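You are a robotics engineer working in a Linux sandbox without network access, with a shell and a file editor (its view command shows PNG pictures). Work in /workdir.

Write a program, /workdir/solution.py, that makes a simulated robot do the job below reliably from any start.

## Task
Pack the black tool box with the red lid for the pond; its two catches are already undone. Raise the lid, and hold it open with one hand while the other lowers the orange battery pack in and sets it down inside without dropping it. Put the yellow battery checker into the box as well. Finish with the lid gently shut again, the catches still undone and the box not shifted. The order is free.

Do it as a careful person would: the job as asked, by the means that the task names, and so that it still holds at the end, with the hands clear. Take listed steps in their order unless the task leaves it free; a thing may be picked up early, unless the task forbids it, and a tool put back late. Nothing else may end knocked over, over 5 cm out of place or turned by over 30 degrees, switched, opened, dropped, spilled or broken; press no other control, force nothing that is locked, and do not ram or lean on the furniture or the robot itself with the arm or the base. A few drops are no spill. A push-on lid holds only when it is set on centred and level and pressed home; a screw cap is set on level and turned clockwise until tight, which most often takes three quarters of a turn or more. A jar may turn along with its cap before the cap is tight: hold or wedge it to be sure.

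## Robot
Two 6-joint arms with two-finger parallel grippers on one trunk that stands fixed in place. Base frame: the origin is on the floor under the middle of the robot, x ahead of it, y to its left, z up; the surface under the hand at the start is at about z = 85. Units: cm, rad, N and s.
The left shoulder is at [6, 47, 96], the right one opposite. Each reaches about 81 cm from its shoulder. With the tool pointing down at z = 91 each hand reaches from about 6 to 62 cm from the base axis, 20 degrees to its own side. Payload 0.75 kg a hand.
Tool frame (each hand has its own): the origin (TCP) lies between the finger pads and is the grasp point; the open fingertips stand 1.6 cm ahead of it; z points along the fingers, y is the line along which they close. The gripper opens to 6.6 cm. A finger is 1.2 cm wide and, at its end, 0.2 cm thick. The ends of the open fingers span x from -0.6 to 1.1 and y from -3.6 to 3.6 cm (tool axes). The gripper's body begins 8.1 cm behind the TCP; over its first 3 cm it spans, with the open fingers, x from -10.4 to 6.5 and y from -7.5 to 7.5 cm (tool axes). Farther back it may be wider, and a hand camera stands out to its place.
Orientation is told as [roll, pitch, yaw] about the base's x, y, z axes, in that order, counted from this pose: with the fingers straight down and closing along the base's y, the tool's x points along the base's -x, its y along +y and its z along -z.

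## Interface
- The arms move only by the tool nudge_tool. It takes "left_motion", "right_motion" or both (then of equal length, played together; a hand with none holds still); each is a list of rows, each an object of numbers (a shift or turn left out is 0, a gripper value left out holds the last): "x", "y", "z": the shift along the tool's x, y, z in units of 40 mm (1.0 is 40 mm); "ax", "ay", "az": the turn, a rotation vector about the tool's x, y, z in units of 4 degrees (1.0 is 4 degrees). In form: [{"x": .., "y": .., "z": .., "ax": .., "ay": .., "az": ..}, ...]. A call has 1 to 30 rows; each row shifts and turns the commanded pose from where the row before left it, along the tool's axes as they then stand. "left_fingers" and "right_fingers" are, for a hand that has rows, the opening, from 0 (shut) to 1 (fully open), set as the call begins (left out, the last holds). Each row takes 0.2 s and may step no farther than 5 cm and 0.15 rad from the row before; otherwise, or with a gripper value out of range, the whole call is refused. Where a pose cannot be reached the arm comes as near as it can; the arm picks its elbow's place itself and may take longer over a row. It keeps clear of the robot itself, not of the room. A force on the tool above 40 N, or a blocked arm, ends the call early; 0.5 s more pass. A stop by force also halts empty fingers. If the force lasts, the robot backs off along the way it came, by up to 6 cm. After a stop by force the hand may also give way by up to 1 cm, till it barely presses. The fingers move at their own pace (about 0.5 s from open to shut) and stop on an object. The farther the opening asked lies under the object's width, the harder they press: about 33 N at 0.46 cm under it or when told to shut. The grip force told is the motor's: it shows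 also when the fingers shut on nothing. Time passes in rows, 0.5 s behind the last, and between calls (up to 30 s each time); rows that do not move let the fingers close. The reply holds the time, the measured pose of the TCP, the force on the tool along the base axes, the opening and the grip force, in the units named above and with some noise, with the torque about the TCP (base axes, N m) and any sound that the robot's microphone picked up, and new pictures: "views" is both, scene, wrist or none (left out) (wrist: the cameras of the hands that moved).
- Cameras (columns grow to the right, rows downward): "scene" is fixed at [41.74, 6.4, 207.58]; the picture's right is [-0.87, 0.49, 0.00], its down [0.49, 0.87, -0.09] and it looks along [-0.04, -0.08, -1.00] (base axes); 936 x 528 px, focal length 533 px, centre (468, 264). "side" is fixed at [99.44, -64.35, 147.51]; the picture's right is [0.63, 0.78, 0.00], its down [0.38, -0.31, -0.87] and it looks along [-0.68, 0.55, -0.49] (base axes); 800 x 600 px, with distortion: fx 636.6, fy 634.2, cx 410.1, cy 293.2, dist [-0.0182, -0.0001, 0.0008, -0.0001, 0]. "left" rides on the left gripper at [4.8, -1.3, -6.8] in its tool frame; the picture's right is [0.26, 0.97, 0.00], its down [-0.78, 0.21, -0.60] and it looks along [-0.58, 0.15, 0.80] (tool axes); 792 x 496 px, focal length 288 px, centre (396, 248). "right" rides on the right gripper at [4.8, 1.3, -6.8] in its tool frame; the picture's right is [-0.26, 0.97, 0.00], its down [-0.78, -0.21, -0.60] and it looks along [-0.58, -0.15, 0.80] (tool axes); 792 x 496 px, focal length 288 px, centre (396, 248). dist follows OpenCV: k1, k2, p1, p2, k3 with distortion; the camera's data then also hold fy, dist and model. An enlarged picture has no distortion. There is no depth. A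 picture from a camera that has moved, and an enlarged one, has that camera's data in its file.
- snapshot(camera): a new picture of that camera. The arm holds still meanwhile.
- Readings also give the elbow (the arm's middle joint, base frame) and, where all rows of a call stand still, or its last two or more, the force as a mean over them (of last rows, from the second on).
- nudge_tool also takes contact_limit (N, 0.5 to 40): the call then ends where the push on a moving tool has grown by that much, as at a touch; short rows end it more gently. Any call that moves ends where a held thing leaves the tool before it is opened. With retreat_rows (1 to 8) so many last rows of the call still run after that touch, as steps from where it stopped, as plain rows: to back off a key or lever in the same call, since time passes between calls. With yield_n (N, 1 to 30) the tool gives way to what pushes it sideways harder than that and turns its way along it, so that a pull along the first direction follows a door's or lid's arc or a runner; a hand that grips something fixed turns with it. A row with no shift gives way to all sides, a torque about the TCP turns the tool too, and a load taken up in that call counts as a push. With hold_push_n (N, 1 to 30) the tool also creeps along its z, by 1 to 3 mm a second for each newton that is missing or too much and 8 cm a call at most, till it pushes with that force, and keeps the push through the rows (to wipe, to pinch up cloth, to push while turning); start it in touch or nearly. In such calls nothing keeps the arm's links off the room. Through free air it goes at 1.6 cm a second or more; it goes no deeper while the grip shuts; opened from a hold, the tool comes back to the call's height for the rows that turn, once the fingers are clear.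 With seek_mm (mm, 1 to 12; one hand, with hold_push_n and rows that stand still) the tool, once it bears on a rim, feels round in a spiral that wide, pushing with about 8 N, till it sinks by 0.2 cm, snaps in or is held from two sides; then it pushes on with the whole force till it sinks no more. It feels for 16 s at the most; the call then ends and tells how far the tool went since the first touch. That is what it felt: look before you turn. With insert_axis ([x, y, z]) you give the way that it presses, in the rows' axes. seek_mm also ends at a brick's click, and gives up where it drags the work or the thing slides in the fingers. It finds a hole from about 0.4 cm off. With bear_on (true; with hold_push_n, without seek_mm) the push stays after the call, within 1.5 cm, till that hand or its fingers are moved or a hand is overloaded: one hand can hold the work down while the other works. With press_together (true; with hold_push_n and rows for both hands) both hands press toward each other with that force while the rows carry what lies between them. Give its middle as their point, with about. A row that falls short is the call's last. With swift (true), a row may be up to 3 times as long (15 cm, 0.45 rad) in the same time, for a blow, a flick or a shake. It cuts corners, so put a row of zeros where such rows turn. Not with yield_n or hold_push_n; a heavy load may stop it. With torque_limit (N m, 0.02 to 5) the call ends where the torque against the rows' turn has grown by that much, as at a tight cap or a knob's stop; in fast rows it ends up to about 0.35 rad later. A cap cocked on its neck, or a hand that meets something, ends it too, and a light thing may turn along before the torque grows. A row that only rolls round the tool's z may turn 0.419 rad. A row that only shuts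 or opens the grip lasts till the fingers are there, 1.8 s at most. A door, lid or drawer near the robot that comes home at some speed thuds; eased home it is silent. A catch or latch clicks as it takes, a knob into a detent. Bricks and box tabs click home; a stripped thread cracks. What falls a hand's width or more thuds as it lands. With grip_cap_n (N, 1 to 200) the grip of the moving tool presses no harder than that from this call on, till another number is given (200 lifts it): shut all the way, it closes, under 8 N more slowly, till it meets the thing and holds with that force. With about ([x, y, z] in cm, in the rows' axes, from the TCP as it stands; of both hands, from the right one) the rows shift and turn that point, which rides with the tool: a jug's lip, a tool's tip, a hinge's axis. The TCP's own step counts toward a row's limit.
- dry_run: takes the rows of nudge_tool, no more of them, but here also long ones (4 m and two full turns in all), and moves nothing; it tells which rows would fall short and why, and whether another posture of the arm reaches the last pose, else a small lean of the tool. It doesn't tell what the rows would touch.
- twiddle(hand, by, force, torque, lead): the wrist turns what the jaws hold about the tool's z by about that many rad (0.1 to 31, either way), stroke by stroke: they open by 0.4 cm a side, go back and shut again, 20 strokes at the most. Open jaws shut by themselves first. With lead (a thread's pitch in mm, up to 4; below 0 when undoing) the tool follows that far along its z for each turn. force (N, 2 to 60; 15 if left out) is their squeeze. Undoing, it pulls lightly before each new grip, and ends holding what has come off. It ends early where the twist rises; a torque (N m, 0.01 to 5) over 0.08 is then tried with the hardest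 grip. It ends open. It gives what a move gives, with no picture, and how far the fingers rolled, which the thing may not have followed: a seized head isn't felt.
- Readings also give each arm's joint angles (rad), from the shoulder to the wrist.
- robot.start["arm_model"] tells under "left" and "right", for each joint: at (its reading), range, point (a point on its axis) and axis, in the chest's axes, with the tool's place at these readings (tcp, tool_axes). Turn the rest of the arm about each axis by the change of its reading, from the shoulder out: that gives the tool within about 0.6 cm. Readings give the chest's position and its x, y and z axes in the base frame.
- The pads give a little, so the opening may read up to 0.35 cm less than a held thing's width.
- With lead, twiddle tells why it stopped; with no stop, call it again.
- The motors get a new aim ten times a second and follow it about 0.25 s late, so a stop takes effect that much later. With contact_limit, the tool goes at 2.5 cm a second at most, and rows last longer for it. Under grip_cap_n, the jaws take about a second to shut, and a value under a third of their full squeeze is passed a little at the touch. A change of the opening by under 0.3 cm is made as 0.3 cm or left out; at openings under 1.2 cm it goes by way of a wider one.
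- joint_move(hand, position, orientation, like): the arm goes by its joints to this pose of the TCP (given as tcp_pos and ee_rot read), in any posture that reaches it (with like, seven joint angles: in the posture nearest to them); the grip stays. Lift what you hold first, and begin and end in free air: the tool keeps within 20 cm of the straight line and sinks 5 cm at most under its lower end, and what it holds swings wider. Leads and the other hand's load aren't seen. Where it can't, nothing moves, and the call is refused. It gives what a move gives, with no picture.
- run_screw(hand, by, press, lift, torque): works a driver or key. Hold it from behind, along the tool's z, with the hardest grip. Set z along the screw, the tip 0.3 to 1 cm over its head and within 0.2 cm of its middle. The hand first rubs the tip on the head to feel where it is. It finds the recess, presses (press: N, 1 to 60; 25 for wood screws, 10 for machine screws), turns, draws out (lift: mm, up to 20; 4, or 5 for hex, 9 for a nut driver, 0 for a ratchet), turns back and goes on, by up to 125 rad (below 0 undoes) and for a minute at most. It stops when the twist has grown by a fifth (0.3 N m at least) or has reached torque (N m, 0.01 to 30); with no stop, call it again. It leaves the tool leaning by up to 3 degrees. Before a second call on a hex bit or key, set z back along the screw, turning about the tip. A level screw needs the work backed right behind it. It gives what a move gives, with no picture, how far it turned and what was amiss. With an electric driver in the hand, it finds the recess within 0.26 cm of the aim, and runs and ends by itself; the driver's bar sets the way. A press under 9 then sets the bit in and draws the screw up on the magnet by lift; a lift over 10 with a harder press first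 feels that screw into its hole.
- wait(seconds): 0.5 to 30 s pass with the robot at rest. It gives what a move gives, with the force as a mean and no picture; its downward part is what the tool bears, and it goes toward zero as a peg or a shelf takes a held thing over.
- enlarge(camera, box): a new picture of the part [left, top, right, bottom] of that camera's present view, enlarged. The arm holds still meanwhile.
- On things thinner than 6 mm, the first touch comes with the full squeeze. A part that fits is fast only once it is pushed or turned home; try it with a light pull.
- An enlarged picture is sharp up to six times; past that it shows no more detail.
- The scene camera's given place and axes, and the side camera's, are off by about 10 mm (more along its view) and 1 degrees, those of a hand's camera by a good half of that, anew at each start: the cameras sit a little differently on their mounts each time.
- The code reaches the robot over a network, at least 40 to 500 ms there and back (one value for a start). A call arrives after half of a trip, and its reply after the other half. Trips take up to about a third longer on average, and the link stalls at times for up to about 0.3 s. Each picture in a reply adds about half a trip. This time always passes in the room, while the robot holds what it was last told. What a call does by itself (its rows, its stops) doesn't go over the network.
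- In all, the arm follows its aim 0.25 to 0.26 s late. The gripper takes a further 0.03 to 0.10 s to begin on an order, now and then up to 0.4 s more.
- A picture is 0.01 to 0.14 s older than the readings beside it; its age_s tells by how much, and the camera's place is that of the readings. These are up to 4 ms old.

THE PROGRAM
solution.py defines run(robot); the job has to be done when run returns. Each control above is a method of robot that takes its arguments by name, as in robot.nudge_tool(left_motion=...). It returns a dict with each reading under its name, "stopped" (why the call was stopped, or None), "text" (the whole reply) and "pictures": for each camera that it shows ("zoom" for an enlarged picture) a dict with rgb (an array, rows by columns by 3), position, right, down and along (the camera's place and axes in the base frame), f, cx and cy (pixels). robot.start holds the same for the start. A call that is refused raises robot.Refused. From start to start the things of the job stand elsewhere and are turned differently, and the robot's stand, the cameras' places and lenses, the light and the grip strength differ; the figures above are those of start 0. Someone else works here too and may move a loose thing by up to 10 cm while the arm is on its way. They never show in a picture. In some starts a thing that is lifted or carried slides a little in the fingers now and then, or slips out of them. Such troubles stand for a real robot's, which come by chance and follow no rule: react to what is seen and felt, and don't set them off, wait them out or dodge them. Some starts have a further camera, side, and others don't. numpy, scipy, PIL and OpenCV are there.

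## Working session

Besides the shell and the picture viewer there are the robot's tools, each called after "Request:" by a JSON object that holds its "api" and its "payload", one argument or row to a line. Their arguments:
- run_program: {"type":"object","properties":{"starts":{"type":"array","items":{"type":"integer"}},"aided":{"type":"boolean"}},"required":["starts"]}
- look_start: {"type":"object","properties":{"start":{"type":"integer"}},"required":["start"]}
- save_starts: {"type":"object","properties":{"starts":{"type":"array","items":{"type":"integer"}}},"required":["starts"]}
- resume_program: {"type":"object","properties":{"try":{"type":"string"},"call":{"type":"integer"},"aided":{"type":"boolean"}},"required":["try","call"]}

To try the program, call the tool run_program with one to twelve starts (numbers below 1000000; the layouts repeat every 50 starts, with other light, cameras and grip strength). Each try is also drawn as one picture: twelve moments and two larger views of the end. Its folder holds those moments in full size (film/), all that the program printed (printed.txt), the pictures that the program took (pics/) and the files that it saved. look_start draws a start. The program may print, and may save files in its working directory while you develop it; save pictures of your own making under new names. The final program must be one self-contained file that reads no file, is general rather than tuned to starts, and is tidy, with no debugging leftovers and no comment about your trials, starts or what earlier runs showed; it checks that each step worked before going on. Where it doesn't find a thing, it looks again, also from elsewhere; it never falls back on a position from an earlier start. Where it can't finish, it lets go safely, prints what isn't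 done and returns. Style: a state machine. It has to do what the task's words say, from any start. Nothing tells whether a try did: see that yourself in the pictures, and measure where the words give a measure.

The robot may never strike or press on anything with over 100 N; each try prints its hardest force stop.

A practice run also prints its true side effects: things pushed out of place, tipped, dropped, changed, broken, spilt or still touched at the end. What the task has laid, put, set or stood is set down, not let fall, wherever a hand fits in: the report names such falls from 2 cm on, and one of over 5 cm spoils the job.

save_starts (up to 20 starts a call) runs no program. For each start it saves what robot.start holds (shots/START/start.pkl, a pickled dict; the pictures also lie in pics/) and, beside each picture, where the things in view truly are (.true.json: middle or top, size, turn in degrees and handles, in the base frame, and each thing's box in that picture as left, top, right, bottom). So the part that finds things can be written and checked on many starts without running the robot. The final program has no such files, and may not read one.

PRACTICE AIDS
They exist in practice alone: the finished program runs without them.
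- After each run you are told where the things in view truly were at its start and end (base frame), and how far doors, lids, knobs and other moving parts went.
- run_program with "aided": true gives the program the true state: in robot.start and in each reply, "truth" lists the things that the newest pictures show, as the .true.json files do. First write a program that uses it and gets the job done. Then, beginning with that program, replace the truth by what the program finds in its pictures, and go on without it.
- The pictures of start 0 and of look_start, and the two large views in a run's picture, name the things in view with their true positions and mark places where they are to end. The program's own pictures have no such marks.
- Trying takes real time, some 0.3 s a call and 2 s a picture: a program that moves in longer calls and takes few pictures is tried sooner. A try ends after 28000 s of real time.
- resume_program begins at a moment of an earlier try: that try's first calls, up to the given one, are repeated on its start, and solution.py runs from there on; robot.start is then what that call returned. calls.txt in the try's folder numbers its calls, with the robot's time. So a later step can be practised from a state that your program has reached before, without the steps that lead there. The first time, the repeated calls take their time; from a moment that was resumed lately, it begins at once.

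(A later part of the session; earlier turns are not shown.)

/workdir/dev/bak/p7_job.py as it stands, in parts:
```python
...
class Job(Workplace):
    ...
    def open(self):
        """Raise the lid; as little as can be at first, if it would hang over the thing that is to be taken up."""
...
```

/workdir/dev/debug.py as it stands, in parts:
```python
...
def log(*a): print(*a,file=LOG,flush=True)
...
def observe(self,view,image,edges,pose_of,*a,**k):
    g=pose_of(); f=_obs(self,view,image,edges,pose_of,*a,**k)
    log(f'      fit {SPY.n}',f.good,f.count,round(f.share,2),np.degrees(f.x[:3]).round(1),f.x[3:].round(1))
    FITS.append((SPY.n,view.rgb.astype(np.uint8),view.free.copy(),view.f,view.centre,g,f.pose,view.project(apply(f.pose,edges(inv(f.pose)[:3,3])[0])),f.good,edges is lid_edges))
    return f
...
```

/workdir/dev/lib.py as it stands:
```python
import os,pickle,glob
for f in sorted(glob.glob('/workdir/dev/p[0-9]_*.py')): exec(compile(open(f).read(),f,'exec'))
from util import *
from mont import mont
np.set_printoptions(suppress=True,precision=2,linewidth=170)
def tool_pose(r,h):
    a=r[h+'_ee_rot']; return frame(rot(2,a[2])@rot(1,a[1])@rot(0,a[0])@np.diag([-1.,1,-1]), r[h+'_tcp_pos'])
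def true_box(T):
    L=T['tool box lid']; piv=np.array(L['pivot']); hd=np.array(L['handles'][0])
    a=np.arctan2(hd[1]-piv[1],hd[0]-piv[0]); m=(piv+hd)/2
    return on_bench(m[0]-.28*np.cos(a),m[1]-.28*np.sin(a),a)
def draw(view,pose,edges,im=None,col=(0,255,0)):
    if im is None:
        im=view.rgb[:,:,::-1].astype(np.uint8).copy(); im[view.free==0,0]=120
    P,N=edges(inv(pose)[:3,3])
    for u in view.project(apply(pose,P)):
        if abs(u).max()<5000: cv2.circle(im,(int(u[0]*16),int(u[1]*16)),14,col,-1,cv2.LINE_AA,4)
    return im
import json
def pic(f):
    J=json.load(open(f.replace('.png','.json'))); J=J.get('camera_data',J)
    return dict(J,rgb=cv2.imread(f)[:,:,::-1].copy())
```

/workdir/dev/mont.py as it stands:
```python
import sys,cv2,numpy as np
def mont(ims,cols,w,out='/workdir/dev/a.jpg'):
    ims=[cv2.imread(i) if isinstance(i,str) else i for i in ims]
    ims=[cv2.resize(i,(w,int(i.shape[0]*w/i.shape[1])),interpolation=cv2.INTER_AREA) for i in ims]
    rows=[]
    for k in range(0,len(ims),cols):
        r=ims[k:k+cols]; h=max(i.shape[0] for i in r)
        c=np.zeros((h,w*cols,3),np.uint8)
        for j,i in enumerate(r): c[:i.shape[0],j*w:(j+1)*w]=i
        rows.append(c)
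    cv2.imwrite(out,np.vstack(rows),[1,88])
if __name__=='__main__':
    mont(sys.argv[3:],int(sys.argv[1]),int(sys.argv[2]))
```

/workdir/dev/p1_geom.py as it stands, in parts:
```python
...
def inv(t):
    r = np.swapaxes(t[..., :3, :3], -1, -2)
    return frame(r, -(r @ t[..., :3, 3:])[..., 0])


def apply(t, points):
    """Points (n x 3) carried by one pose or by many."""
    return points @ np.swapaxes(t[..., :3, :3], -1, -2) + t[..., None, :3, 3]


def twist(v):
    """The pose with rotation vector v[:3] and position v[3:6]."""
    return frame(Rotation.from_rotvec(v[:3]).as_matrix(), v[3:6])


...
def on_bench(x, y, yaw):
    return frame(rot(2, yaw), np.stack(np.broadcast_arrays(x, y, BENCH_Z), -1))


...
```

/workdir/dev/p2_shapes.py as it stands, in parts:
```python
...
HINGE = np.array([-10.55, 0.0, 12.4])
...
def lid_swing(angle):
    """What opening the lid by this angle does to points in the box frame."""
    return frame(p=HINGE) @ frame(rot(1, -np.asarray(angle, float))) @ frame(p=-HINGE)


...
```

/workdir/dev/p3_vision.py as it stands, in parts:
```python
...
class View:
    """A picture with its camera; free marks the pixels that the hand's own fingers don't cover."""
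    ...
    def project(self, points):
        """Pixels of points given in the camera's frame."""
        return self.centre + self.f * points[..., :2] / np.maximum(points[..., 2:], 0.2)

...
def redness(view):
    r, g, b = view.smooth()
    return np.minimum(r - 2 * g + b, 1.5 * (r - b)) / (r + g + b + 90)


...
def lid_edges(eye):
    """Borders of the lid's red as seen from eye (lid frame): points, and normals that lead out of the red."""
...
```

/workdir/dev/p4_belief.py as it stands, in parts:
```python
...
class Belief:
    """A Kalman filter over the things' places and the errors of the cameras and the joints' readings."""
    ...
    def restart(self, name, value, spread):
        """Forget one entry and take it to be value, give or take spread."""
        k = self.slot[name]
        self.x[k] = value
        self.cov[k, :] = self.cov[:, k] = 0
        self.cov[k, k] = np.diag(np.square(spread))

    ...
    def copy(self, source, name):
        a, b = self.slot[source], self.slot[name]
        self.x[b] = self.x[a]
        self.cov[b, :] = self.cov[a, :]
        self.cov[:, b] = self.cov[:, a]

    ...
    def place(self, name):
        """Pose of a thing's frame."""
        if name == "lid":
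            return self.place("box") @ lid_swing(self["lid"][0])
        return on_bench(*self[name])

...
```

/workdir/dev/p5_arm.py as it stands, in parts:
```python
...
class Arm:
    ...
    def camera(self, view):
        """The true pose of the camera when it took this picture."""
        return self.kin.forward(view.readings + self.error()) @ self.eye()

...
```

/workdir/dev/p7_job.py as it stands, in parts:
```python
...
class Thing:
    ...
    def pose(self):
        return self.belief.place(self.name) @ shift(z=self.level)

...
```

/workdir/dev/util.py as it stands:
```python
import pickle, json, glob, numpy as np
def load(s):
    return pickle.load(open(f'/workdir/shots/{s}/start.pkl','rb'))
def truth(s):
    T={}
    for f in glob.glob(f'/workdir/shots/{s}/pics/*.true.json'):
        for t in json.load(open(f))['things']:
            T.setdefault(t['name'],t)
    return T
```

View /workdir/dev/a.jpg

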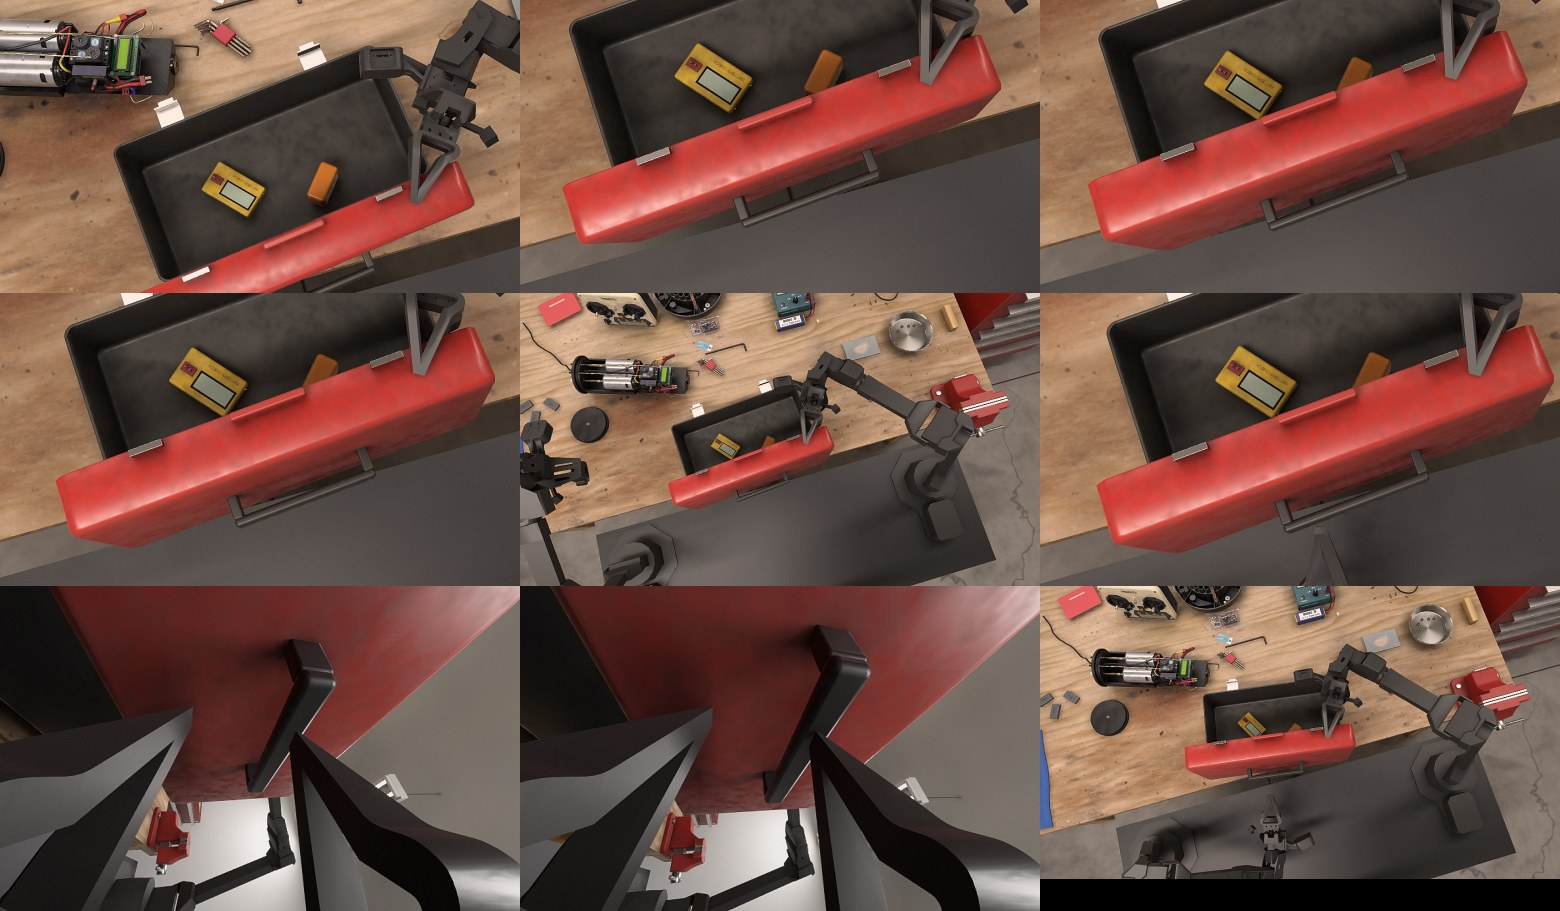

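Request:
{"api": "run_program", "payload": {
  "starts": [408,58],
  "aided": true
}}

```text
start 408: the program ran to its end; ended at 657 s after 318 calls; force stops 0; side effects: none; picture: runs/024_start408/film.png
truly, at the start (base frame, cm): tool box lid middle [38.0, 8.4, 101.7], turned to -0.0 degrees (shut 0.0, open 105.0); radio battery pack middle [35.0, -26.3, 87.5], turned 66.0 degrees; tool box middle [38.2, 8.5, 91.1], turned 98.0 degrees; battery checker middle [30.4, 35.9, 86.5], turned 132.0 degrees; vice jaw middle [23.0, -67.0, 92.0], slid to 0.0 (shut 0.0, open 8.0); vice screw bar middle [15.5, -67.0, 89.6], turned to 0.0 degrees (shut 0.0, open 200.0); hull end cap middle [53.5, 55.0, 85.8], turned -90.0 degrees; right tool box catch middle [49.0, 21.2, 93.7], turned to 100.0 degrees (shut 0.0, open 100.0); brass nut middle [55.2, -54.6, 86.6], turned 2.0 degrees; deck hatch plate middle [55.0, -41.0, 85.3], turned -90.0 degrees; rudder push rod middle [64.6, 43.4, 95.9], slid to -0.0 (shut 0.0, open 0.7); steel parts dish middle [55.0, -58.0, 87.1], turned -90.0 degrees; brass nut middle [57.2, -55.0, 86.6], turned -90.0 degrees; rudder servo wheel middle [60.8, 29.3, 95.4], turned to 0.0 degrees (shut 0.0, open 45.0); tray power lead middle [56.2, 25.5, 92.1], turned to 0.0 degrees (shut 0.0, open -25.0); brass nut middle [58.4, -56.8, 86.6], turned -67.0 degrees
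truly, at the end (base frame, cm): tool box lid middle [38.0, 8.7, 101.7], turned to -0.0 degrees (shut 0.0, open 105.0); radio battery pack middle [35.0, 2.3, 87.9], turned 151.0 degrees; tool box middle [38.2, 8.7, 91.1], turned 98.0 degrees; battery checker middle [34.2, 14.8, 86.9], turned 38.0 degrees; vice jaw middle [23.0, -67.0, 92.0], slid to 0.0 (shut 0.0, open 8.0); vice screw bar middle [15.5, -67.0, 89.6], turned to 0.0 degrees (shut 0.0, open 200.0); right tool box catch middle [48.9, 21.5, 93.7], turned to 100.0 degrees (shut 0.0, open 100.0); hull end cap middle [53.5, 55.0, 85.8], turned -90.0 degrees; rudder push rod middle [64.6, 43.4, 95.9], slid to -0.0 (shut 0.0, open 0.7); brass nut middle [55.2, -54.6, 86.6], turned 2.0 degrees; deck hatch plate middle [55.0, -41.0, 85.3], turned -90.0 degrees; steel parts dish middle [55.0, -58.0, 87.1], turned -90.0 degrees; rudder servo wheel middle [60.8, 29.3, 95.4], turned to 0.0 degrees (shut 0.0, open 45.0); tray power lead middle [56.2, 25.5, 92.1], turned to 0.0 degrees (shut 0.0, open -25.0); brass nut middle [57.2, -55.0, 86.6], turned -90.0 degrees; port drive shaft middle [65.2, 49.6, 92.8], turned to -0.0 degrees (shut 0.0, open 360.0)
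truly, parts that move: tool box lid turns from 0 (shut) to 105 (open) degrees: -0 at the start, -0 to 92.2 on the way, -0 at the end; vice jaw slides from 0 (shut) to 80 (open) mm: 0 at the start, 0 to 0 on the way, 0 at the end; vice screw bar turns from 0 (shut) to 200 (open) degrees: 0 at the start, 0 to 0 on the way, 0 at the end; right tool box catch turns from 0 (shut) to 100 (open) degrees: 100 at the start, 100 to 100 on the way, 100 at the end; rudder push rod slides from 0 (shut) to 7 (open) mm: -0 at the start, -0 to -0 on the way, -0 at the end; rudder servo wheel turns from 0 (shut) to 45 (open) degrees: 0 at the start, 0 to 0 on the way, 0 at the end; tray power lead turns from 0 (shut) to -25 (open) degrees: 0 at the start, 0 to 0 on the way, 0 at the end; plane servo wheel turns from 0 (shut) to 45 (open) degrees: -0 at the start, -0 to -0 on the way, -0 at the end
The lid isn't gently shut with the box in its place; it is lifted and lowered again.
The lid isn't gently shut with the box in its place; it is lifted and lowered again.
The box is packed and shut.

start 58: the program ran to its end; ended at 461 s after 222 calls; force stops 0; side effects: none; picture: runs/024_start58/film.png
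truly, at the start (base frame, cm): tool box lid middle [38.0, 8.4, 101.7], turned to -0.0 degrees (shut 0.0, open 105.0); radio battery pack middle [35.0, -26.3, 87.5], turned 66.0 degrees; tool box middle [38.2, 8.5, 91.1], turned 98.0 degrees; battery checker middle [30.4, 35.9, 86.5], turned 132.0 degrees; vice jaw middle [23.0, -67.0, 92.0], slid to 0.0 (shut 0.0, open 8.0); vice screw bar middle [15.5, -67.0, 89.6], turned to 0.0 degrees (shut 0.0, open 200.0); hull end cap middle [53.5, 55.0, 85.8], turned -90.0 degrees; right tool box catch middle [49.0, 21.2, 93.7], turned to 100.0 degrees (shut 0.0, open 100.0); brass nut middle [55.2, -54.6, 86.6], turned 2.0 degrees; deck hatch plate middle [55.0, -41.0, 85.3], turned -90.0 degrees; rudder push rod middle [64.6, 43.4, 95.9], slid to -0.0 (shut 0.0, open 0.7); steel parts dish middle [55.0, -58.0, 87.1], turned -90.0 degrees; brass nut middle [57.2, -55.0, 86.6], turned -90.0 degrees; rudder servo wheel middle [60.8, 29.3, 95.4], turned to 0.0 degrees (shut 0.0, open 45.0); tray power lead middle [56.2, 25.5, 92.1], turned to 0.0 degrees (shut 0.0, open -25.0); brass nut middle [58.4, -56.8, 86.6], turned -67.0 degrees
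truly, at the end (base frame, cm): tool box lid middle [37.9, 8.4, 101.7], turned to -0.0 degrees (shut 0.0, open 105.0); radio battery pack middle [37.2, 0.2, 87.9], turned 137.0 degrees; tool box middle [38.1, 8.5, 91.1], turned 97.0 degrees; battery checker middle [34.1, 14.9, 86.9], turned 55.0 degrees; vice jaw middle [23.0, -67.0, 92.0], slid to 0.0 (shut 0.0, open 8.0); vice screw bar middle [15.5, -67.0, 89.6], turned to 0.0 degrees (shut 0.0, open 200.0); right tool box catch middle [49.0, 21.1, 93.7], turned to 100.0 degrees (shut 0.0, open 100.0); hull end cap middle [53.5, 55.0, 85.8], turned -90.0 degrees; brass nut middle [55.2, -54.6, 86.6], turned 2.0 degrees; rudder push rod middle [64.6, 43.4, 95.9], slid to -0.0 (shut 0.0, open 0.7); deck hatch plate middle [55.0, -41.0, 85.3], turned -90.0 degrees; steel parts dish middle [55.0, -58.0, 87.1], turned -90.0 degrees; rudder servo wheel middle [60.8, 29.3, 95.4], turned to 0.0 degrees (shut 0.0, open 45.0); brass nut middle [57.2, -55.0, 86.6], turned -90.0 degrees; tray power lead middle [56.2, 25.5, 92.1], turned to 0.0 degrees (shut 0.0, open -25.0); brass nut middle [58.4, -56.8, 86.6], turned -67.0 degrees
truly, parts that move: tool box lid turns from 0 (shut) to 105 (open) degrees: -0 at the start, -0 to 100.8 on the way, -0 at the end; vice jaw slides from 0 (shut) to 80 (open) mm: 0 at the start, 0 to 0 on the way, 0 at the end; vice screw bar turns from 0 (shut) to 200 (open) degrees: 0 at the start, 0 to 0 on the way, 0 at the end; right tool box catch turns from 0 (shut) to 100 (open) degrees: 100 at the start, 100 to 100 on the way, 100 at the end; rudder push rod slides from 0 (shut) to 7 (open) mm: -0 at the start, -0 to -0 on the way, -0 at the end; rudder servo wheel turns from 0 (shut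) to 45 (open) degrees: 0 at the start, 0 to 0 on the way, 0 at the end; tray power lead turns from 0 (shut) to -25 (open) degrees: 0 at the start, 0 to 0 on the way, 0 at the end; plane servo wheel turns from 0 (shut) to 45 (open) degrees: -0 at the start, -0 to -0 on the way, -0 at the end
The box is packed and shut.
```

```bash
cd /workdir/dev && python3 summ.py 024; grep -v "^ *fit\|PARK\|TEXT\|see_\|stow plan" ../runs/024_start408/log.txt | cut -c1-170 | sed -n '14,70p'; python3 mont.py 2 760 ../runs/023_start408/pics/{148_zoom,177_zoom,184_zoom,189_zoom}.png
```

```text
024_start58 | r+bar, c↓85.0@89(t1), l+bar, p↓85.3@101(t0) | maxshift 1.3 liderr 1.4 end -0.0 -0.09 -0.0 -0.6 badfits 0 calls 222 pics 58 real 657 cpu 33 | The box is packed and shut.
024_start408 | r+bar, c↓85.2@89(t1), l+bar, p↓85.3@91(t0), HEARD 239, l+bar, HEARD 274, l+bar | maxshift 1.5 liderr 4.2 end -0.0 -0.01 0.3 0.6 badfits 0 calls 318 pics 82 real 885 cpu 36 | The box is packed and shut.
#103 turn_lid r+bar 68 w 1.83 bel lid 67.9 shift [-0.29  0.16] 0.7 [lid 68.4 shift [-0.31  0.2 ] 0.6]
#108 turn_lid r+bar 48 w 1.83 bel lid 46.9 shift [-0.43 -0.07] 0.9 [lid 48.1 shift [-0.23  0.01] 1.1]
#113 turn_lid r+bar 27 w 1.83 bel lid 25.8 shift [-0.51  0.01] 0.9 [lid 26.8 shift [-0.23  0.11] 1.1]
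#118 turn_lid r+bar 7 w 1.83 bel lid 5.8 shift [-0.26  0.14] 0.8 [lid 6.2 shift [-0.21  0.1 ] 0.6]
#125 ease_home r+bar w 1.85 bel lid -3.9 shift [0.07 0.13] 0.8 [lid -0.0 shift [-0.11 -0.1 ] 0.6]
#129 unpinch r+bar bel lid -4.2 shift [0.08 0.15] 0.9 [lid -0.0 shift [-0.11 -0.1 ] 0.6]
#142 pinch l+bar w 1.76 err [ 0.02 -0.08 -0.03] [lid 0.0 shift [-0.11 -0.1 ] 0.6]
#148 turn_lid l+bar 20 w 1.76 bel lid 22.8 shift [-0.49 -0.05] 0.5 [lid 22.8 shift [-0.31  0.  ] 0.6]
#153 turn_lid l+bar 43 w 1.76 bel lid 41.9 shift [0.58 0.23] 0.5 [lid 43.7 shift [0.41 0.1 ] -0.6]
#159 turn_lid l+bar 67 w 1.78 bel lid 59.5 shift [-1.51 -0.57] -1.0 [lid 61.0 shift [-1.37 -0.61] -1.1]
#165 turn_lid l+bar 90 w 1.78 bel lid 88.2 shift [-0.76 -0.58] -0.8 [lid 88.3 shift [-0.77 -0.61] -1.1]
#169 turn_lid l+bar 90 w 1.76 bel lid 91.4 shift [ 0.49 -0.32] -1.8 [lid 91.5 shift [ 0.44 -0.32] -1.8]
#173 turn_lid l+bar 90 w 1.76 bel lid 91.9 shift [ 0.48 -0.42] -1.5 [lid 92.2 shift [ 0.44 -0.41] -1.7]
#186 pick True right tilt 38 w 2.75 pack bel [ 0.05 -0.45] -11 true [33.6, -29.1, 95.1] 65.0 tilt 1 foot 92.5 [lid 91.5 shift [ 0.34 -0.42] -1.8]
#200 leave z 85.33 pack bel [33.79  1.83] 148 true [35.0, 1.8, 88.0] 148.0 tilt 0 foot 85.4 [lid 90.9 shift [ 0.24 -0.42] -1.8]
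#209 choose shut  [lid 90.8 shift [ 0.24 -0.32] -1.8]
#214 turn_lid l+bar 70 w 1.76 bel lid 71.5 shift [ 0.2  -0.41] -1.7 [lid 71.7 shift [ 0.24 -0.42] -1.8]
#219 turn_lid l+bar 49 w 1.76 bel lid 49.8 shift [-0.07 -0.29] -1.9 [lid 50.8 shift [ 0.14 -0.22] -1.8]
#223 turn_lid l+bar 28 w 1.76 bel lid 27.7 shift [-0.29 -0.19] -1.9 [lid 28.4 shift [ 0.05 -0.23] -2.3]
#227 turn_lid l+bar 7 w 1.76 bel lid 6.4 shift [-0.1 -0.2] -2.1 [lid 6.6 shift [ 0.05 -0.23] -2.3]
#231 turn_lid l+bar 7 w 1.69 bel lid 5.7 shift [-0.41  0.1 ] -1.1 [lid 5.9 shift [-0.37  0.09] -1.1]
#235 turn_lid l+bar 7 w 1.65 bel lid 7.0 shift [-0.   -0.13] -0.0 [lid 7.2 shift [ 0.1 -0.1] 0.0]
   HEARD 239 heard: thud
#242 ease_home l+bar w 1.63 bel lid -2.5 shift [ 0.71 -0.06] 0.8 [lid -0.0 shift [0.47 0.01] 1.1]
#246 unpinch l+bar bel lid -3.4 shift [ 0.76 -0.05] 1.0 [lid -0.0 shift [0.47 0.01] 1.1]
#258 pinch l+bar w 1.76 err [0.03 0.01 0.06] [lid -0.0 shift [0.47 0.01] 1.1]
#262 turn_lid l+bar 10 w 1.76 bel lid 10.6 shift [-0.78 -0.17] -0.4 [lid 10.5 shift [-0.49 -0.1 ] -0.6]
#262 shut bel lid 10.6 shift [-0.78 -0.17] -0.4 [lid 10.5 shift [-0.49 -0.1 ] -0.6]
#266 turn_lid l+bar 7 w 1.76 bel lid 5.6 shift [ 0.35 -0.17] -1.2 [lid 5.4 shift [ 0.33 -0.11] -1.1]
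#270 turn_lid l+bar 7 w 1.76 bel lid 5.6 shift [-0.24  0.11] -0.3 [lid 7.4 shift [-0.09  0.1 ] -0.6]
   HEARD 274 heard: thud
#278 ease_home l+bar w 1.78 bel lid -2.6 shift [0.27 0.12] -0.0 [lid -0.0 shift [0.  0.1] 0.0]
#282 unpinch l+bar bel lid -3.5 shift [0.3  0.11] 0.1 [lid -0.0 shift [0.  0.1] 0.0]
#294 pinch l+bar w 1.76 err [0.11 0.   0.17] [lid -0.0 shift [0.1 0.1] 0.0]
#298 turn_lid l+bar 10 w 1.76 bel lid 8.8 shift [-0.9  -0.25] -0.1 [lid 9.0 shift [-0.6 -0.2] 0.0]
#298 shut bel lid 8.8 shift [-0.9  -0.25] -0.1 [lid 9.0 shift [-0.6 -0.2] 0.0]
#302 turn_lid l+bar 7 w 1.76 bel lid 6.2 shift [ 0.39 -0.2 ] -0.9 [lid 6.1 shift [ 0.43 -0.21] -1.1]
#306 turn_lid l+bar 7 w 1.76 bel lid 6.3 shift [-0.15  0.32] -0.2 [lid 6.3 shift [-0.1  0.4] 0.0]
#312 ease_home l+bar w 1.76 bel lid 3.1 shift [0.24 0.33] 0.4 [lid -0.0 shift [-0.01  0.3 ] 0.6]
#316 unpinch l+bar bel lid 3.2 shift [0.24 0.33] 0.3 [lid -0.0 shift [-0.01  0.3 ] 0.6]
#318 shut bel lid 0.3 shift [-0.01  0.25] 0.3 [lid -0.0 shift [-0.01  0.3 ] 0.6]
calls 318 pics 82 real 885 cpu 36
```

View /workdir/dev/a.jpg

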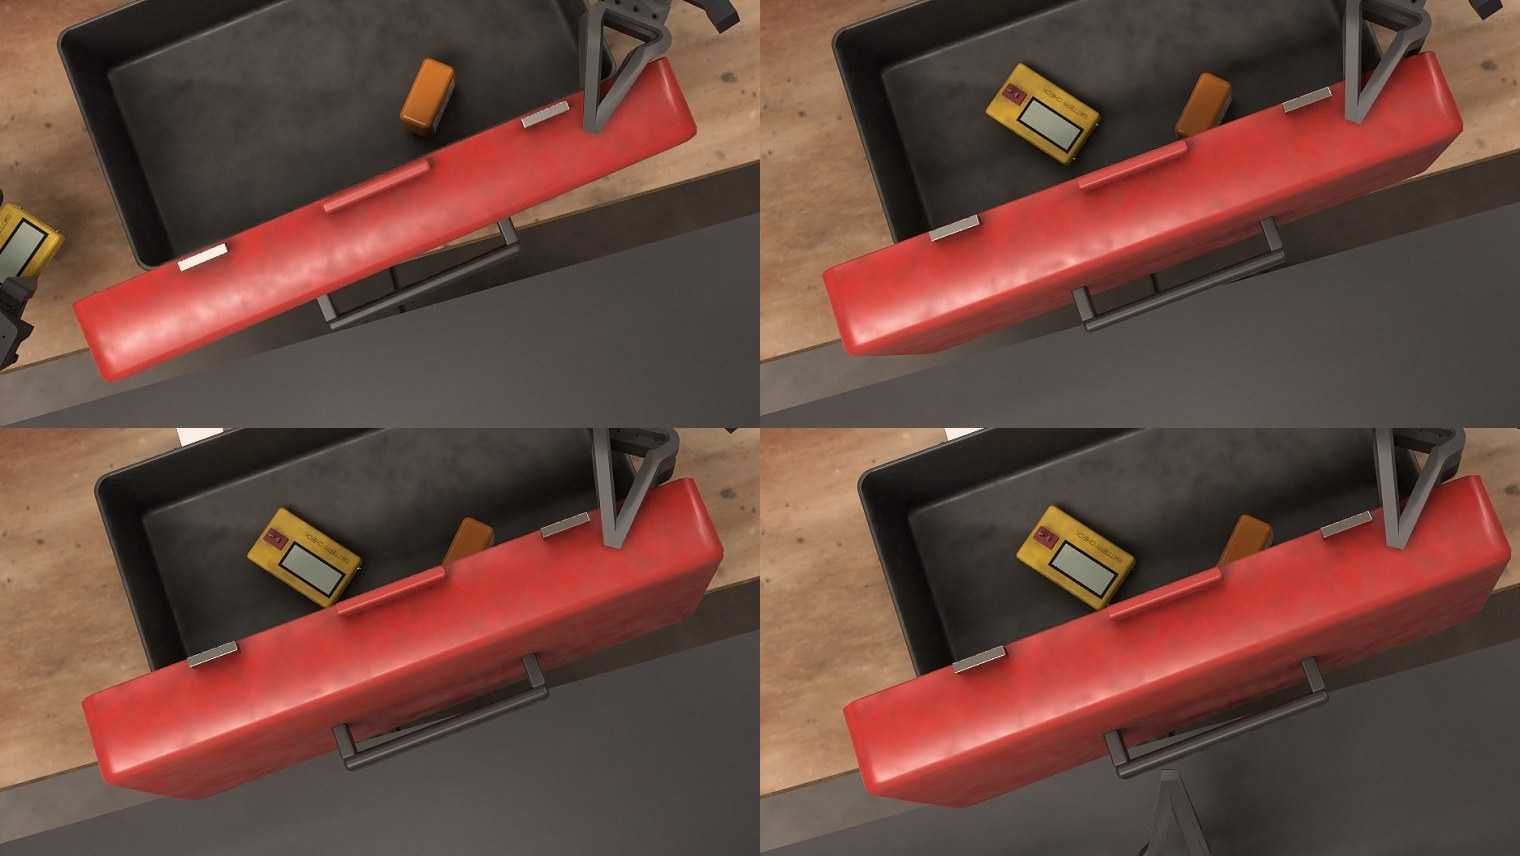

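```bash
cd /workdir/dev && cat p[1-7]_*.py > lib.py && cat > an20.py <<'E'
from lib import *
import json,sys
from PIL import Image
np.set_printoptions(suppress=True,precision=2,linewidth=190)
D='../runs/023_start408/pics/'
def pic(n):
    j=json.load(open(D+n+'.json')); j['rgb']=np.array(Image.open(D+n+'.png').convert('RGB')); return j
print({k:v for k,v in pic('184_zoom').items() if k!='rgb'})
b=Belief()
b.restart('box',[38.2,8.5,np.radians(8)],[.05,.05,.006])
def see(n,loose=(0,)*6,keep=True):
    v=View(pic(n)); v.camera=lambda: v.pose@twist(b['scene'])
    x,c=b.x.copy(),b.cov.copy()
    f=b.observe(v,redness(v),lid_edges,lambda: inv(v.camera())@b.place('lid'),0.03,0.4,loose=loose)
    P=v.camera()@f.pose
    ang=np.degrees(np.arctan2(P[2,0],P[2,2])); h=apply(P,np.array([HINGE+[0,20,0],HINGE-[0,20,0]]))
    print(n,f.good,f.count,round(f.share,2),'box',b['box'][:2],np.degrees(b['box'][2]).round(1),'lid',np.degrees(b['lid']),'| fit ang %.1f'%ang,'hinge',h.ravel())
    if not keep: b.x,b.cov=x,c
see('002_zoom'); see('042_zoom')
for n,a in (('076_zoom',90),('094_zoom',90),('121_zoom',90),('133_zoom',100),('148_zoom',100),('177_zoom',85),('180_zoom',80),('184_zoom',80),('185_scene',80),('189_zoom',80),('190_scene',80)):
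    b.restart('box',[38.2,8.5,np.radians(8)],[1.5,1.5,.05]); b.restart('lid',np.radians(a),[.08])
    see(n,keep=True) ; see(n,[.04,.04,.04,1,1,1],False)
E
python3 an20.py
```

```text
{'position': [10.16, 0.45, 200.16], 'right': [-0.2784, -0.9605, 0.0], 'down': [-0.9442, 0.2737, -0.1833], 'along': [0.1761, -0.051, -0.9831], 'f': 1666.5, 'cx': 633.0, 'cy': 126.7, 'age_s': 0.129}
002_zoom True 146 0.63 box [38.2  8.5] 7.8 lid [0.] | fit ang 0.0 hinge [ 25.02  26.87  97.4   30.48 -12.76  97.4 ]
042_zoom True 95 0.41 box [38.2  8.5] 7.9 lid [0.] | fit ang 0.0 hinge [ 25.01  26.87  97.4   30.48 -12.76  97.4 ]
076_zoom True 141 0.79 box [36.34  7.84] 7.7 lid [95.17] | fit ang 95.2 hinge [ 23.18  26.24  97.41  28.57 -13.4   97.41]
076_zoom True 147 0.82 box [36.34  7.83] 7.7 lid [95.16] | fit ang 95.2 hinge [ 23.31  25.93  96.54  28.58 -13.7   97.75]
094_zoom False 51 0.28 box [38.2  8.5] 8.0 lid [90.] | fit ang 89.6 hinge [ 23.52  26.26  97.4   28.93 -13.37  97.4 ]
094_zoom False 53 0.3 box [38.2  8.5] 8.0 lid [90.] | fit ang 89.5 hinge [ 23.49  26.71  97.14  28.95 -12.91  96.49]
121_zoom True 58 0.59 box [37.79  8.21] 7.7 lid [97.79] | fit ang 97.8 hinge [ 24.64  26.61  97.42  30.01 -13.03  97.42]
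121_zoom True 80 0.45 box [40.07  8.57] 7.7 lid [105.1] | fit ang 107.5 hinge [ 27.91  27.58  96.49  33.28 -12.06  96.51]
133_zoom True 57 0.41 box [38.49  8.32] 7.7 lid [99.76] | fit ang 99.8 hinge [ 25.36  26.73  97.4   30.72 -12.91  97.4 ]
133_zoom True 57 0.58 box [38.46  8.32] 7.7 lid [99.67] | fit ang 99.6 hinge [ 25.31  26.72  97.37  30.68 -12.92  97.38]
148_zoom True 57 0.41 box [38.43  8.32] 7.7 lid [99.54] | fit ang 99.5 hinge [ 25.29  26.72  97.4   30.66 -12.91  97.4 ]
148_zoom True 57 0.58 box [38.4   8.32] 7.7 lid [99.44] | fit ang 99.4 hinge [ 25.24  26.71  97.37  30.61 -12.92  97.38]
177_zoom True 144 0.81 box [35.76  7.2 ] 5.1 lid [90.73] | fit ang 90.7 hinge [ 23.48  26.19  97.42  27.01 -13.65  97.41]
177_zoom True 143 0.81 box [35.76  7.2 ] 5.1 lid [90.73] | fit ang 90.7 hinge [ 23.49  26.17  97.19  27.02 -13.67  97.27]
180_zoom True 148 0.81 box [34.45  6.42] 5.1 lid [86.66] | fit ang 86.7 hinge [ 22.13  25.39  97.43  25.73 -14.45  97.41]
180_zoom True 163 0.89 box [34.45  6.42] 5.1 lid [86.66] | fit ang 86.7 hinge [ 22.15  25.2   97.19  25.73 -14.63  97.77]
184_zoom True 151 0.83 box [33.83  5.84] 5.1 lid [86.22] | fit ang 86.2 hinge [ 21.52  24.81  97.43  25.11 -15.03  97.41]
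184_zoom True 157 0.86 box [33.83  5.83] 5.1 lid [86.22] | fit ang 86.2 hinge [ 21.53  24.65  97.16  25.12 -15.19  97.64]
185_scene True 171 0.93 box [33.86  5.87] 5.2 lid [86.13] | fit ang 86.1 hinge [ 21.52  24.83  97.43  25.17 -15.    97.41]
185_scene True 172 0.94 box [33.86  5.87] 5.2 lid [86.13] | fit ang 86.1 hinge [ 21.55  24.65  97.17  25.16 -15.18  97.72]
189_zoom True 145 0.81 box [33.92  5.81] 5.2 lid [86.95] | fit ang 86.9 hinge [ 21.57  24.76  97.44  25.24 -15.07  97.42]
189_zoom True 162 0.9 box [33.92  5.81] 5.2 lid [86.95] | fit ang 86.9 hinge [ 21.59  24.52  97.28  25.22 -15.31  98.04]
190_scene True 174 0.97 box [33.95  5.86] 5.3 lid [86.78] | fit ang 86.8 hinge [ 21.6   24.81  97.44  25.27 -15.02  97.42]
190_scene True 174 0.96 box [33.95  5.86] 5.3 lid [86.79] | fit ang 86.8 hinge [ 21.61  24.55  97.28  25.25 -15.27  98.04]
```

```bash
cd /workdir/dev && cat >> an20.py <<'E'
print('--- multistart')
ims=[]
for n in ('076_zoom','094_zoom','121_zoom','133_zoom','148_zoom','177_zoom'):
    v=View(pic(n)); v.camera=lambda: v.pose@twist(b['scene']); im=redness(v); res=[]
    for dx in (-3,-1.5,0,1.5):
        for a in (88,94,100,105):
            x,c=b.x.copy(),b.cov.copy()
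            b.restart('box',[38.2+dx,8.3,np.radians(8)],[.7,.7,.03]); b.restart('lid',np.radians(a),[.04])
            f=b.observe(v,im,lid_edges,lambda: inv(v.camera())@b.place('lid'),0.03,0.1)
            res.append((f.count,round(f.share,2),*b['box'][:2].round(1),np.degrees(b['lid'][0]).round(1),f.pose)); b.x,b.cov=x,c
    res.sort(key=lambda r:-r[0]); print(n,[tuple(map(float,r[:5])) for r in res[:16:3]])
    o=np.repeat(np.clip(128+500*im,0,255).astype(np.uint8)[...,None],3,2).copy(); P=res[0][-1]
    for u in v.project(apply(P,lid_edges(inv(P)[:3,3])[0])): cv2.circle(o,(int(u[0]),int(u[1])),2,(0,255,0),-1)
    ims.append(cv2.resize(o,(700,395)))
cv2.imwrite('a.jpg',np.vstack([np.hstack(ims[i:i+2]) for i in (0,2,4)]))
E
python3 an20.py | sed -n '/multistart/,$p'
```

```text
--- multistart
076_zoom [(142.0, 0.79, 36.4, 8.3, 95.4), (142.0, 0.79, 36.4, 8.3, 95.3), (138.0, 0.77, 36.4, 7.9, 95.4), (98.0, 0.64, 38.0, 8.3, 100.1), (97.0, 0.64, 38.0, 8.3, 100.2), (0.0, 0.0, 39.7, 8.3, 88.0)]
094_zoom [(111.0, 0.7, 36.8, 8.4, 95.8), (110.0, 0.7, 36.9, 8.0, 95.7), (70.0, 0.46, 38.0, 8.4, 103.6), (56.0, 0.37, 38.4, 8.5, 100.5), (52.0, 0.53, 37.4, 8.2, 97.5), (0.0, 0.0, 39.7, 8.3, 88.0)]
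121_zoom [(111.0, 0.7, 37.2, 8.1, 96.0), (109.0, 0.69, 37.2, 8.4, 95.9), (66.0, 0.42, 37.2, 8.0, 96.2), (54.0, 0.36, 39.2, 8.5, 101.8), (50.0, 0.51, 37.5, 8.2, 97.1), (0.0, 0.0, 39.7, 8.3, 88.0)]
133_zoom [(112.0, 0.71, 37.2, 8.1, 96.0), (110.0, 0.7, 37.3, 8.1, 96.0), (70.0, 0.46, 38.3, 8.4, 104.1), (53.0, 0.54, 38.3, 8.5, 99.3), (52.0, 0.29, 35.1, 8.3, 90.7), (0.0, 0.0, 39.7, 8.3, 88.0)]
148_zoom [(111.0, 0.7, 37.2, 8.1, 96.0), (106.0, 0.67, 37.3, 8.1, 95.9), (62.0, 0.39, 37.3, 8.1, 96.0), (55.0, 0.56, 38.6, 8.5, 100.2), (51.0, 0.52, 37.6, 8.2, 97.0), (0.0, 0.0, 39.7, 8.3, 88.0)]
177_zoom [(134.0, 0.76, 35.8, 7.2, 91.0), (131.0, 0.74, 35.8, 7.3, 90.9), (93.0, 0.59, 37.7, 7.6, 96.6), (87.0, 0.57, 39.0, 7.8, 104.3), (84.0, 0.55, 39.0, 7.9, 104.3), (24.0, 0.13, 39.7, 8.3, 88.0)]
```

View /workdir/dev/a.jpg

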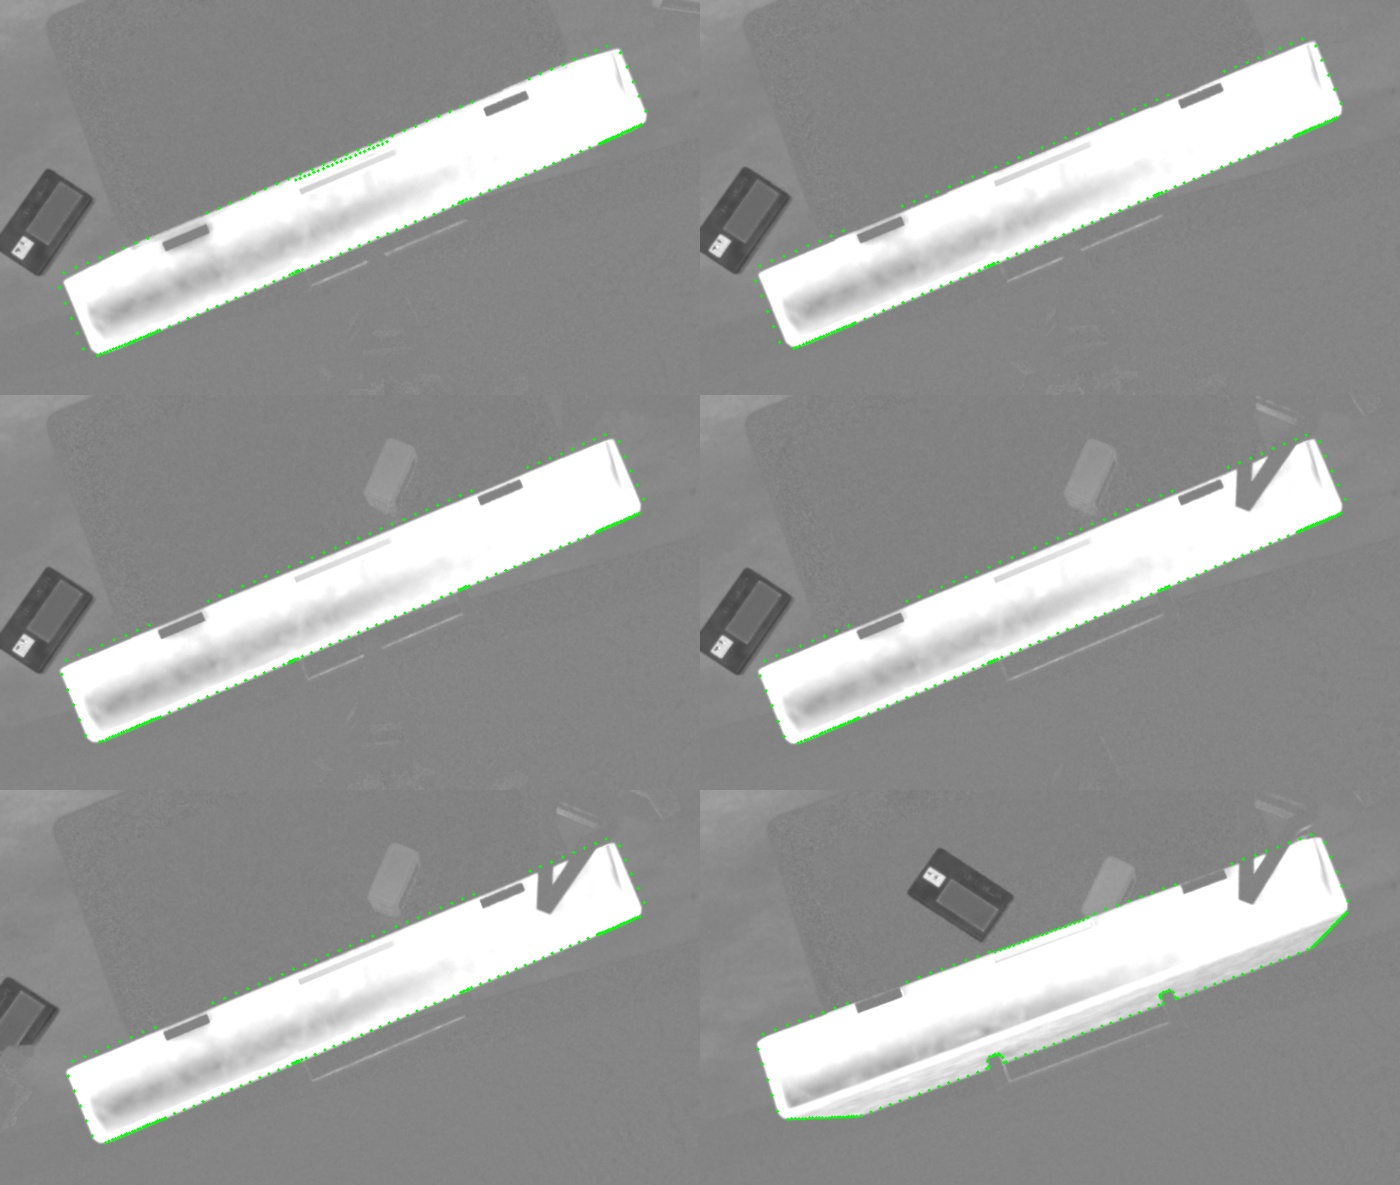

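```bash
cd /workdir/dev && python3 - <<'E'
from PIL import Image
D='../runs/023_start408/'
fs=[D+'pics/203_scene.png',D+'pics/210_scene.png',D+'pics/215_scene.png',D+'pics/217_scene.png',D+'pics/222_scene.png',D+'pics/240_scene.png']
o=Image.new('RGB',(1560,800))
for k,f in enumerate(fs):
    o.paste(Image.open(f).crop((230,90,690,440)).resize((520,400),Image.LANCZOS),(k%3*520,k//3*400))
o.save('a.jpg',quality=90)
E
ls ../runs/024_start408/pics | head -12; cat ../runs/024_start408/pics/002_zoom.json | head -c 400
```

```text
000_left.json
000_left.png
000_right.json
000_right.png
000_scene.json
000_scene.png
000_side.json
000_side.png
001_scene.json
001_scene.png
002_zoom.json
002_zoom.png
{"position": [10.16, 0.45, 200.16], "right": [-0.2784, -0.9605, 0.0], "down": [-0.9442, 0.2737, -0.1833], "along": [0.1761, -0.051, -0.9831], "f": 1307.1, "cx": 660.6, "cy": 335.4, "age_s": 0.113}
```

View /workdir/dev/a.jpg

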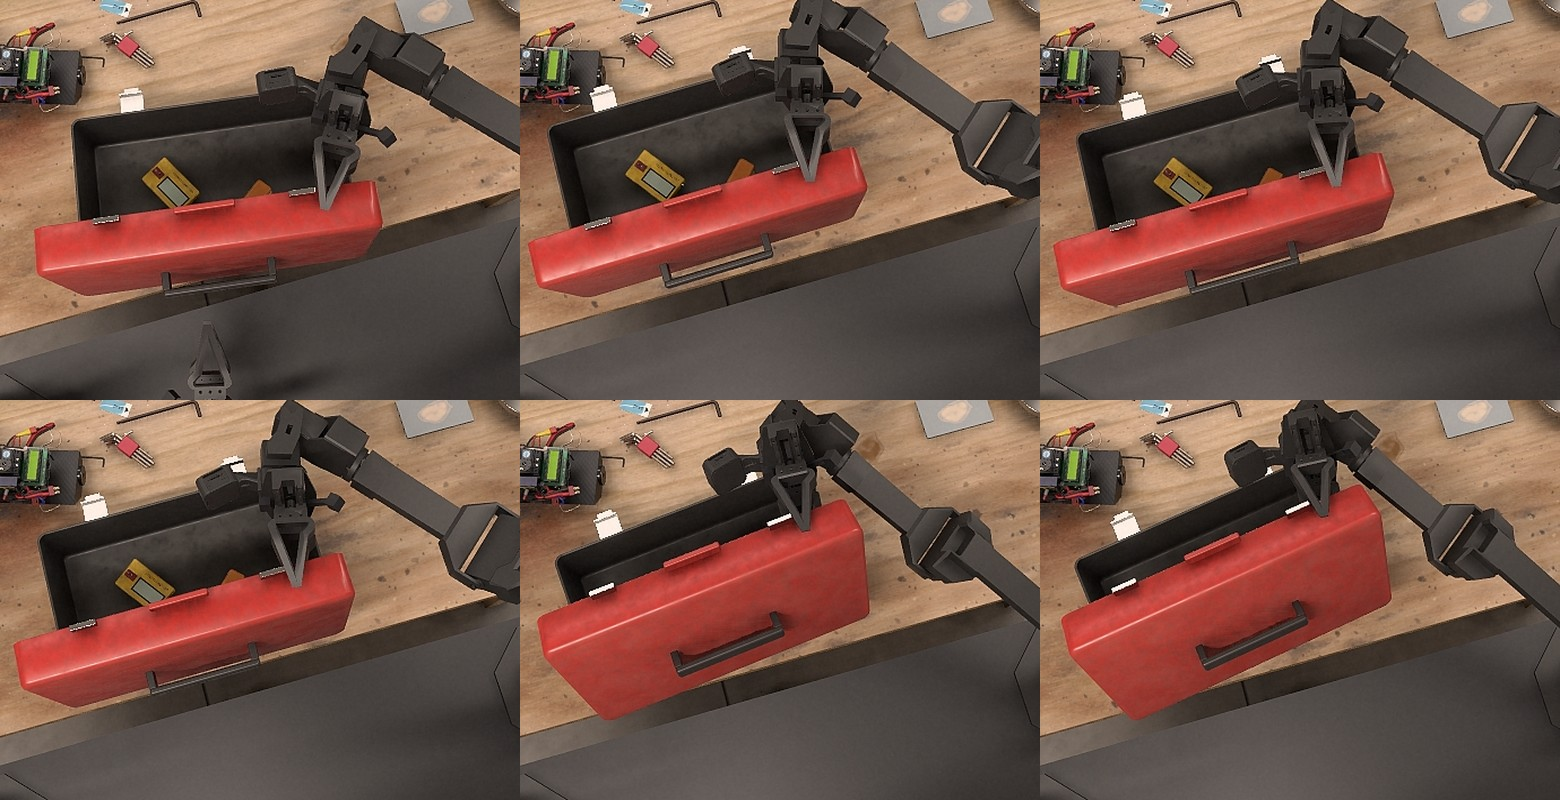

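```bash
cd /workdir/dev && ls ../runs/*/fits.pkl | wc -l; du -sh ../runs; cat > an21.py <<'E'
# collect top-down lid fits with truth
from lib import *
import glob,pickle,re
out=[]
for d in sorted(glob.glob('../runs/0[12]*')):
    try: F=pickle.load(open(d+'/fits.pkl','rb')); L=open(d+'/log.txt').read().split('\n')
    except Exception: continue
    if int(d.split('/')[-1][:3])<16 or 'draw_box' in '\n'.join(L): continue
    st=None; fl=[l for l in L if l.startswith('      fit')]
    for l in L:
        m=re.match(r'#\d+ survey box \[(.*?)\]',l)
        if m: st=np.array(m.group(1).split(),float)
        m=re.match(r'#(\d+) turn_lid (\S+) (\d+) .*bel lid (\S+) shift \[(.*?)\] (\S+) \[lid (\S+) shift \[(.*?)\] (\S+)\]',l)
        if m:
            n=int(m.group(1)); ks=[k for k,f in enumerate(F) if f[0]==n and f[9] and f[8]]
            if not ks: continue
            f=F[ks[-1]]
            bel=np.array([*map(float,m.group(5).split()),np.radians(float(m.group(6))),np.radians(float(m.group(4)))])
            tru=np.array([*map(float,m.group(8).split()),np.radians(float(m.group(9))),np.radians(float(m.group(7)))])
            cam=on_bench(*(st+bel[:3]))@lid_swing(bel[3])@inv(f[6])
            w=fl[ks[-1]].split()
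            if tru[3]>.7: out.append(dict(run=d[8:],n=n,jpg=cv2.imencode('.png',f[1])[1],free=cv2.imencode('.png',f[2])[1],f=f[3],c=f[4],cam=cam,st=st,bel=bel,tru=tru,cmd=np.radians(float(m.group(3))),count=int(w[3]),share=float(w[4]),hold=m.group(2)))
pickle.dump(out,open('tops.pkl','wb')); print(len(out))
E=np.array([o['bel']-o['tru'] for o in out]); print(np.percentile(np.linalg.norm(E[:,:2],axis=1),[50,90,99,100]),np.degrees(np.percentile(abs(E[:,3]),[50,90,99,100])))
print('share',np.percentile([o['share'] for o in out],[0,2,10,50]))
S=np.array([o['tru'] for o in out]); print('true shift',np.percentile(np.linalg.norm(S[:,:2],axis=1),[50,90,99,100]),np.degrees(np.percentile(abs(S[:,2]),[50,90,99,100])),np.degrees(np.percentile([abs(o['tru'][3]-o['cmd']) for o in out],[50,90,99,100])))
E
python3 an21.py
```

```text
50
8.0G	../runs
245
[0.22       0.35659666 0.61513684 1.7       ] [0.4 1.3 2.2 4.9]
share [0.43   0.4888 0.69   0.83  ]
true shift [0.23259407 0.6093105  1.48715186 3.73021447] [0.6 1.1 1.8 2.5] [ 0.8    2.3    5.208 16.7  ]
```

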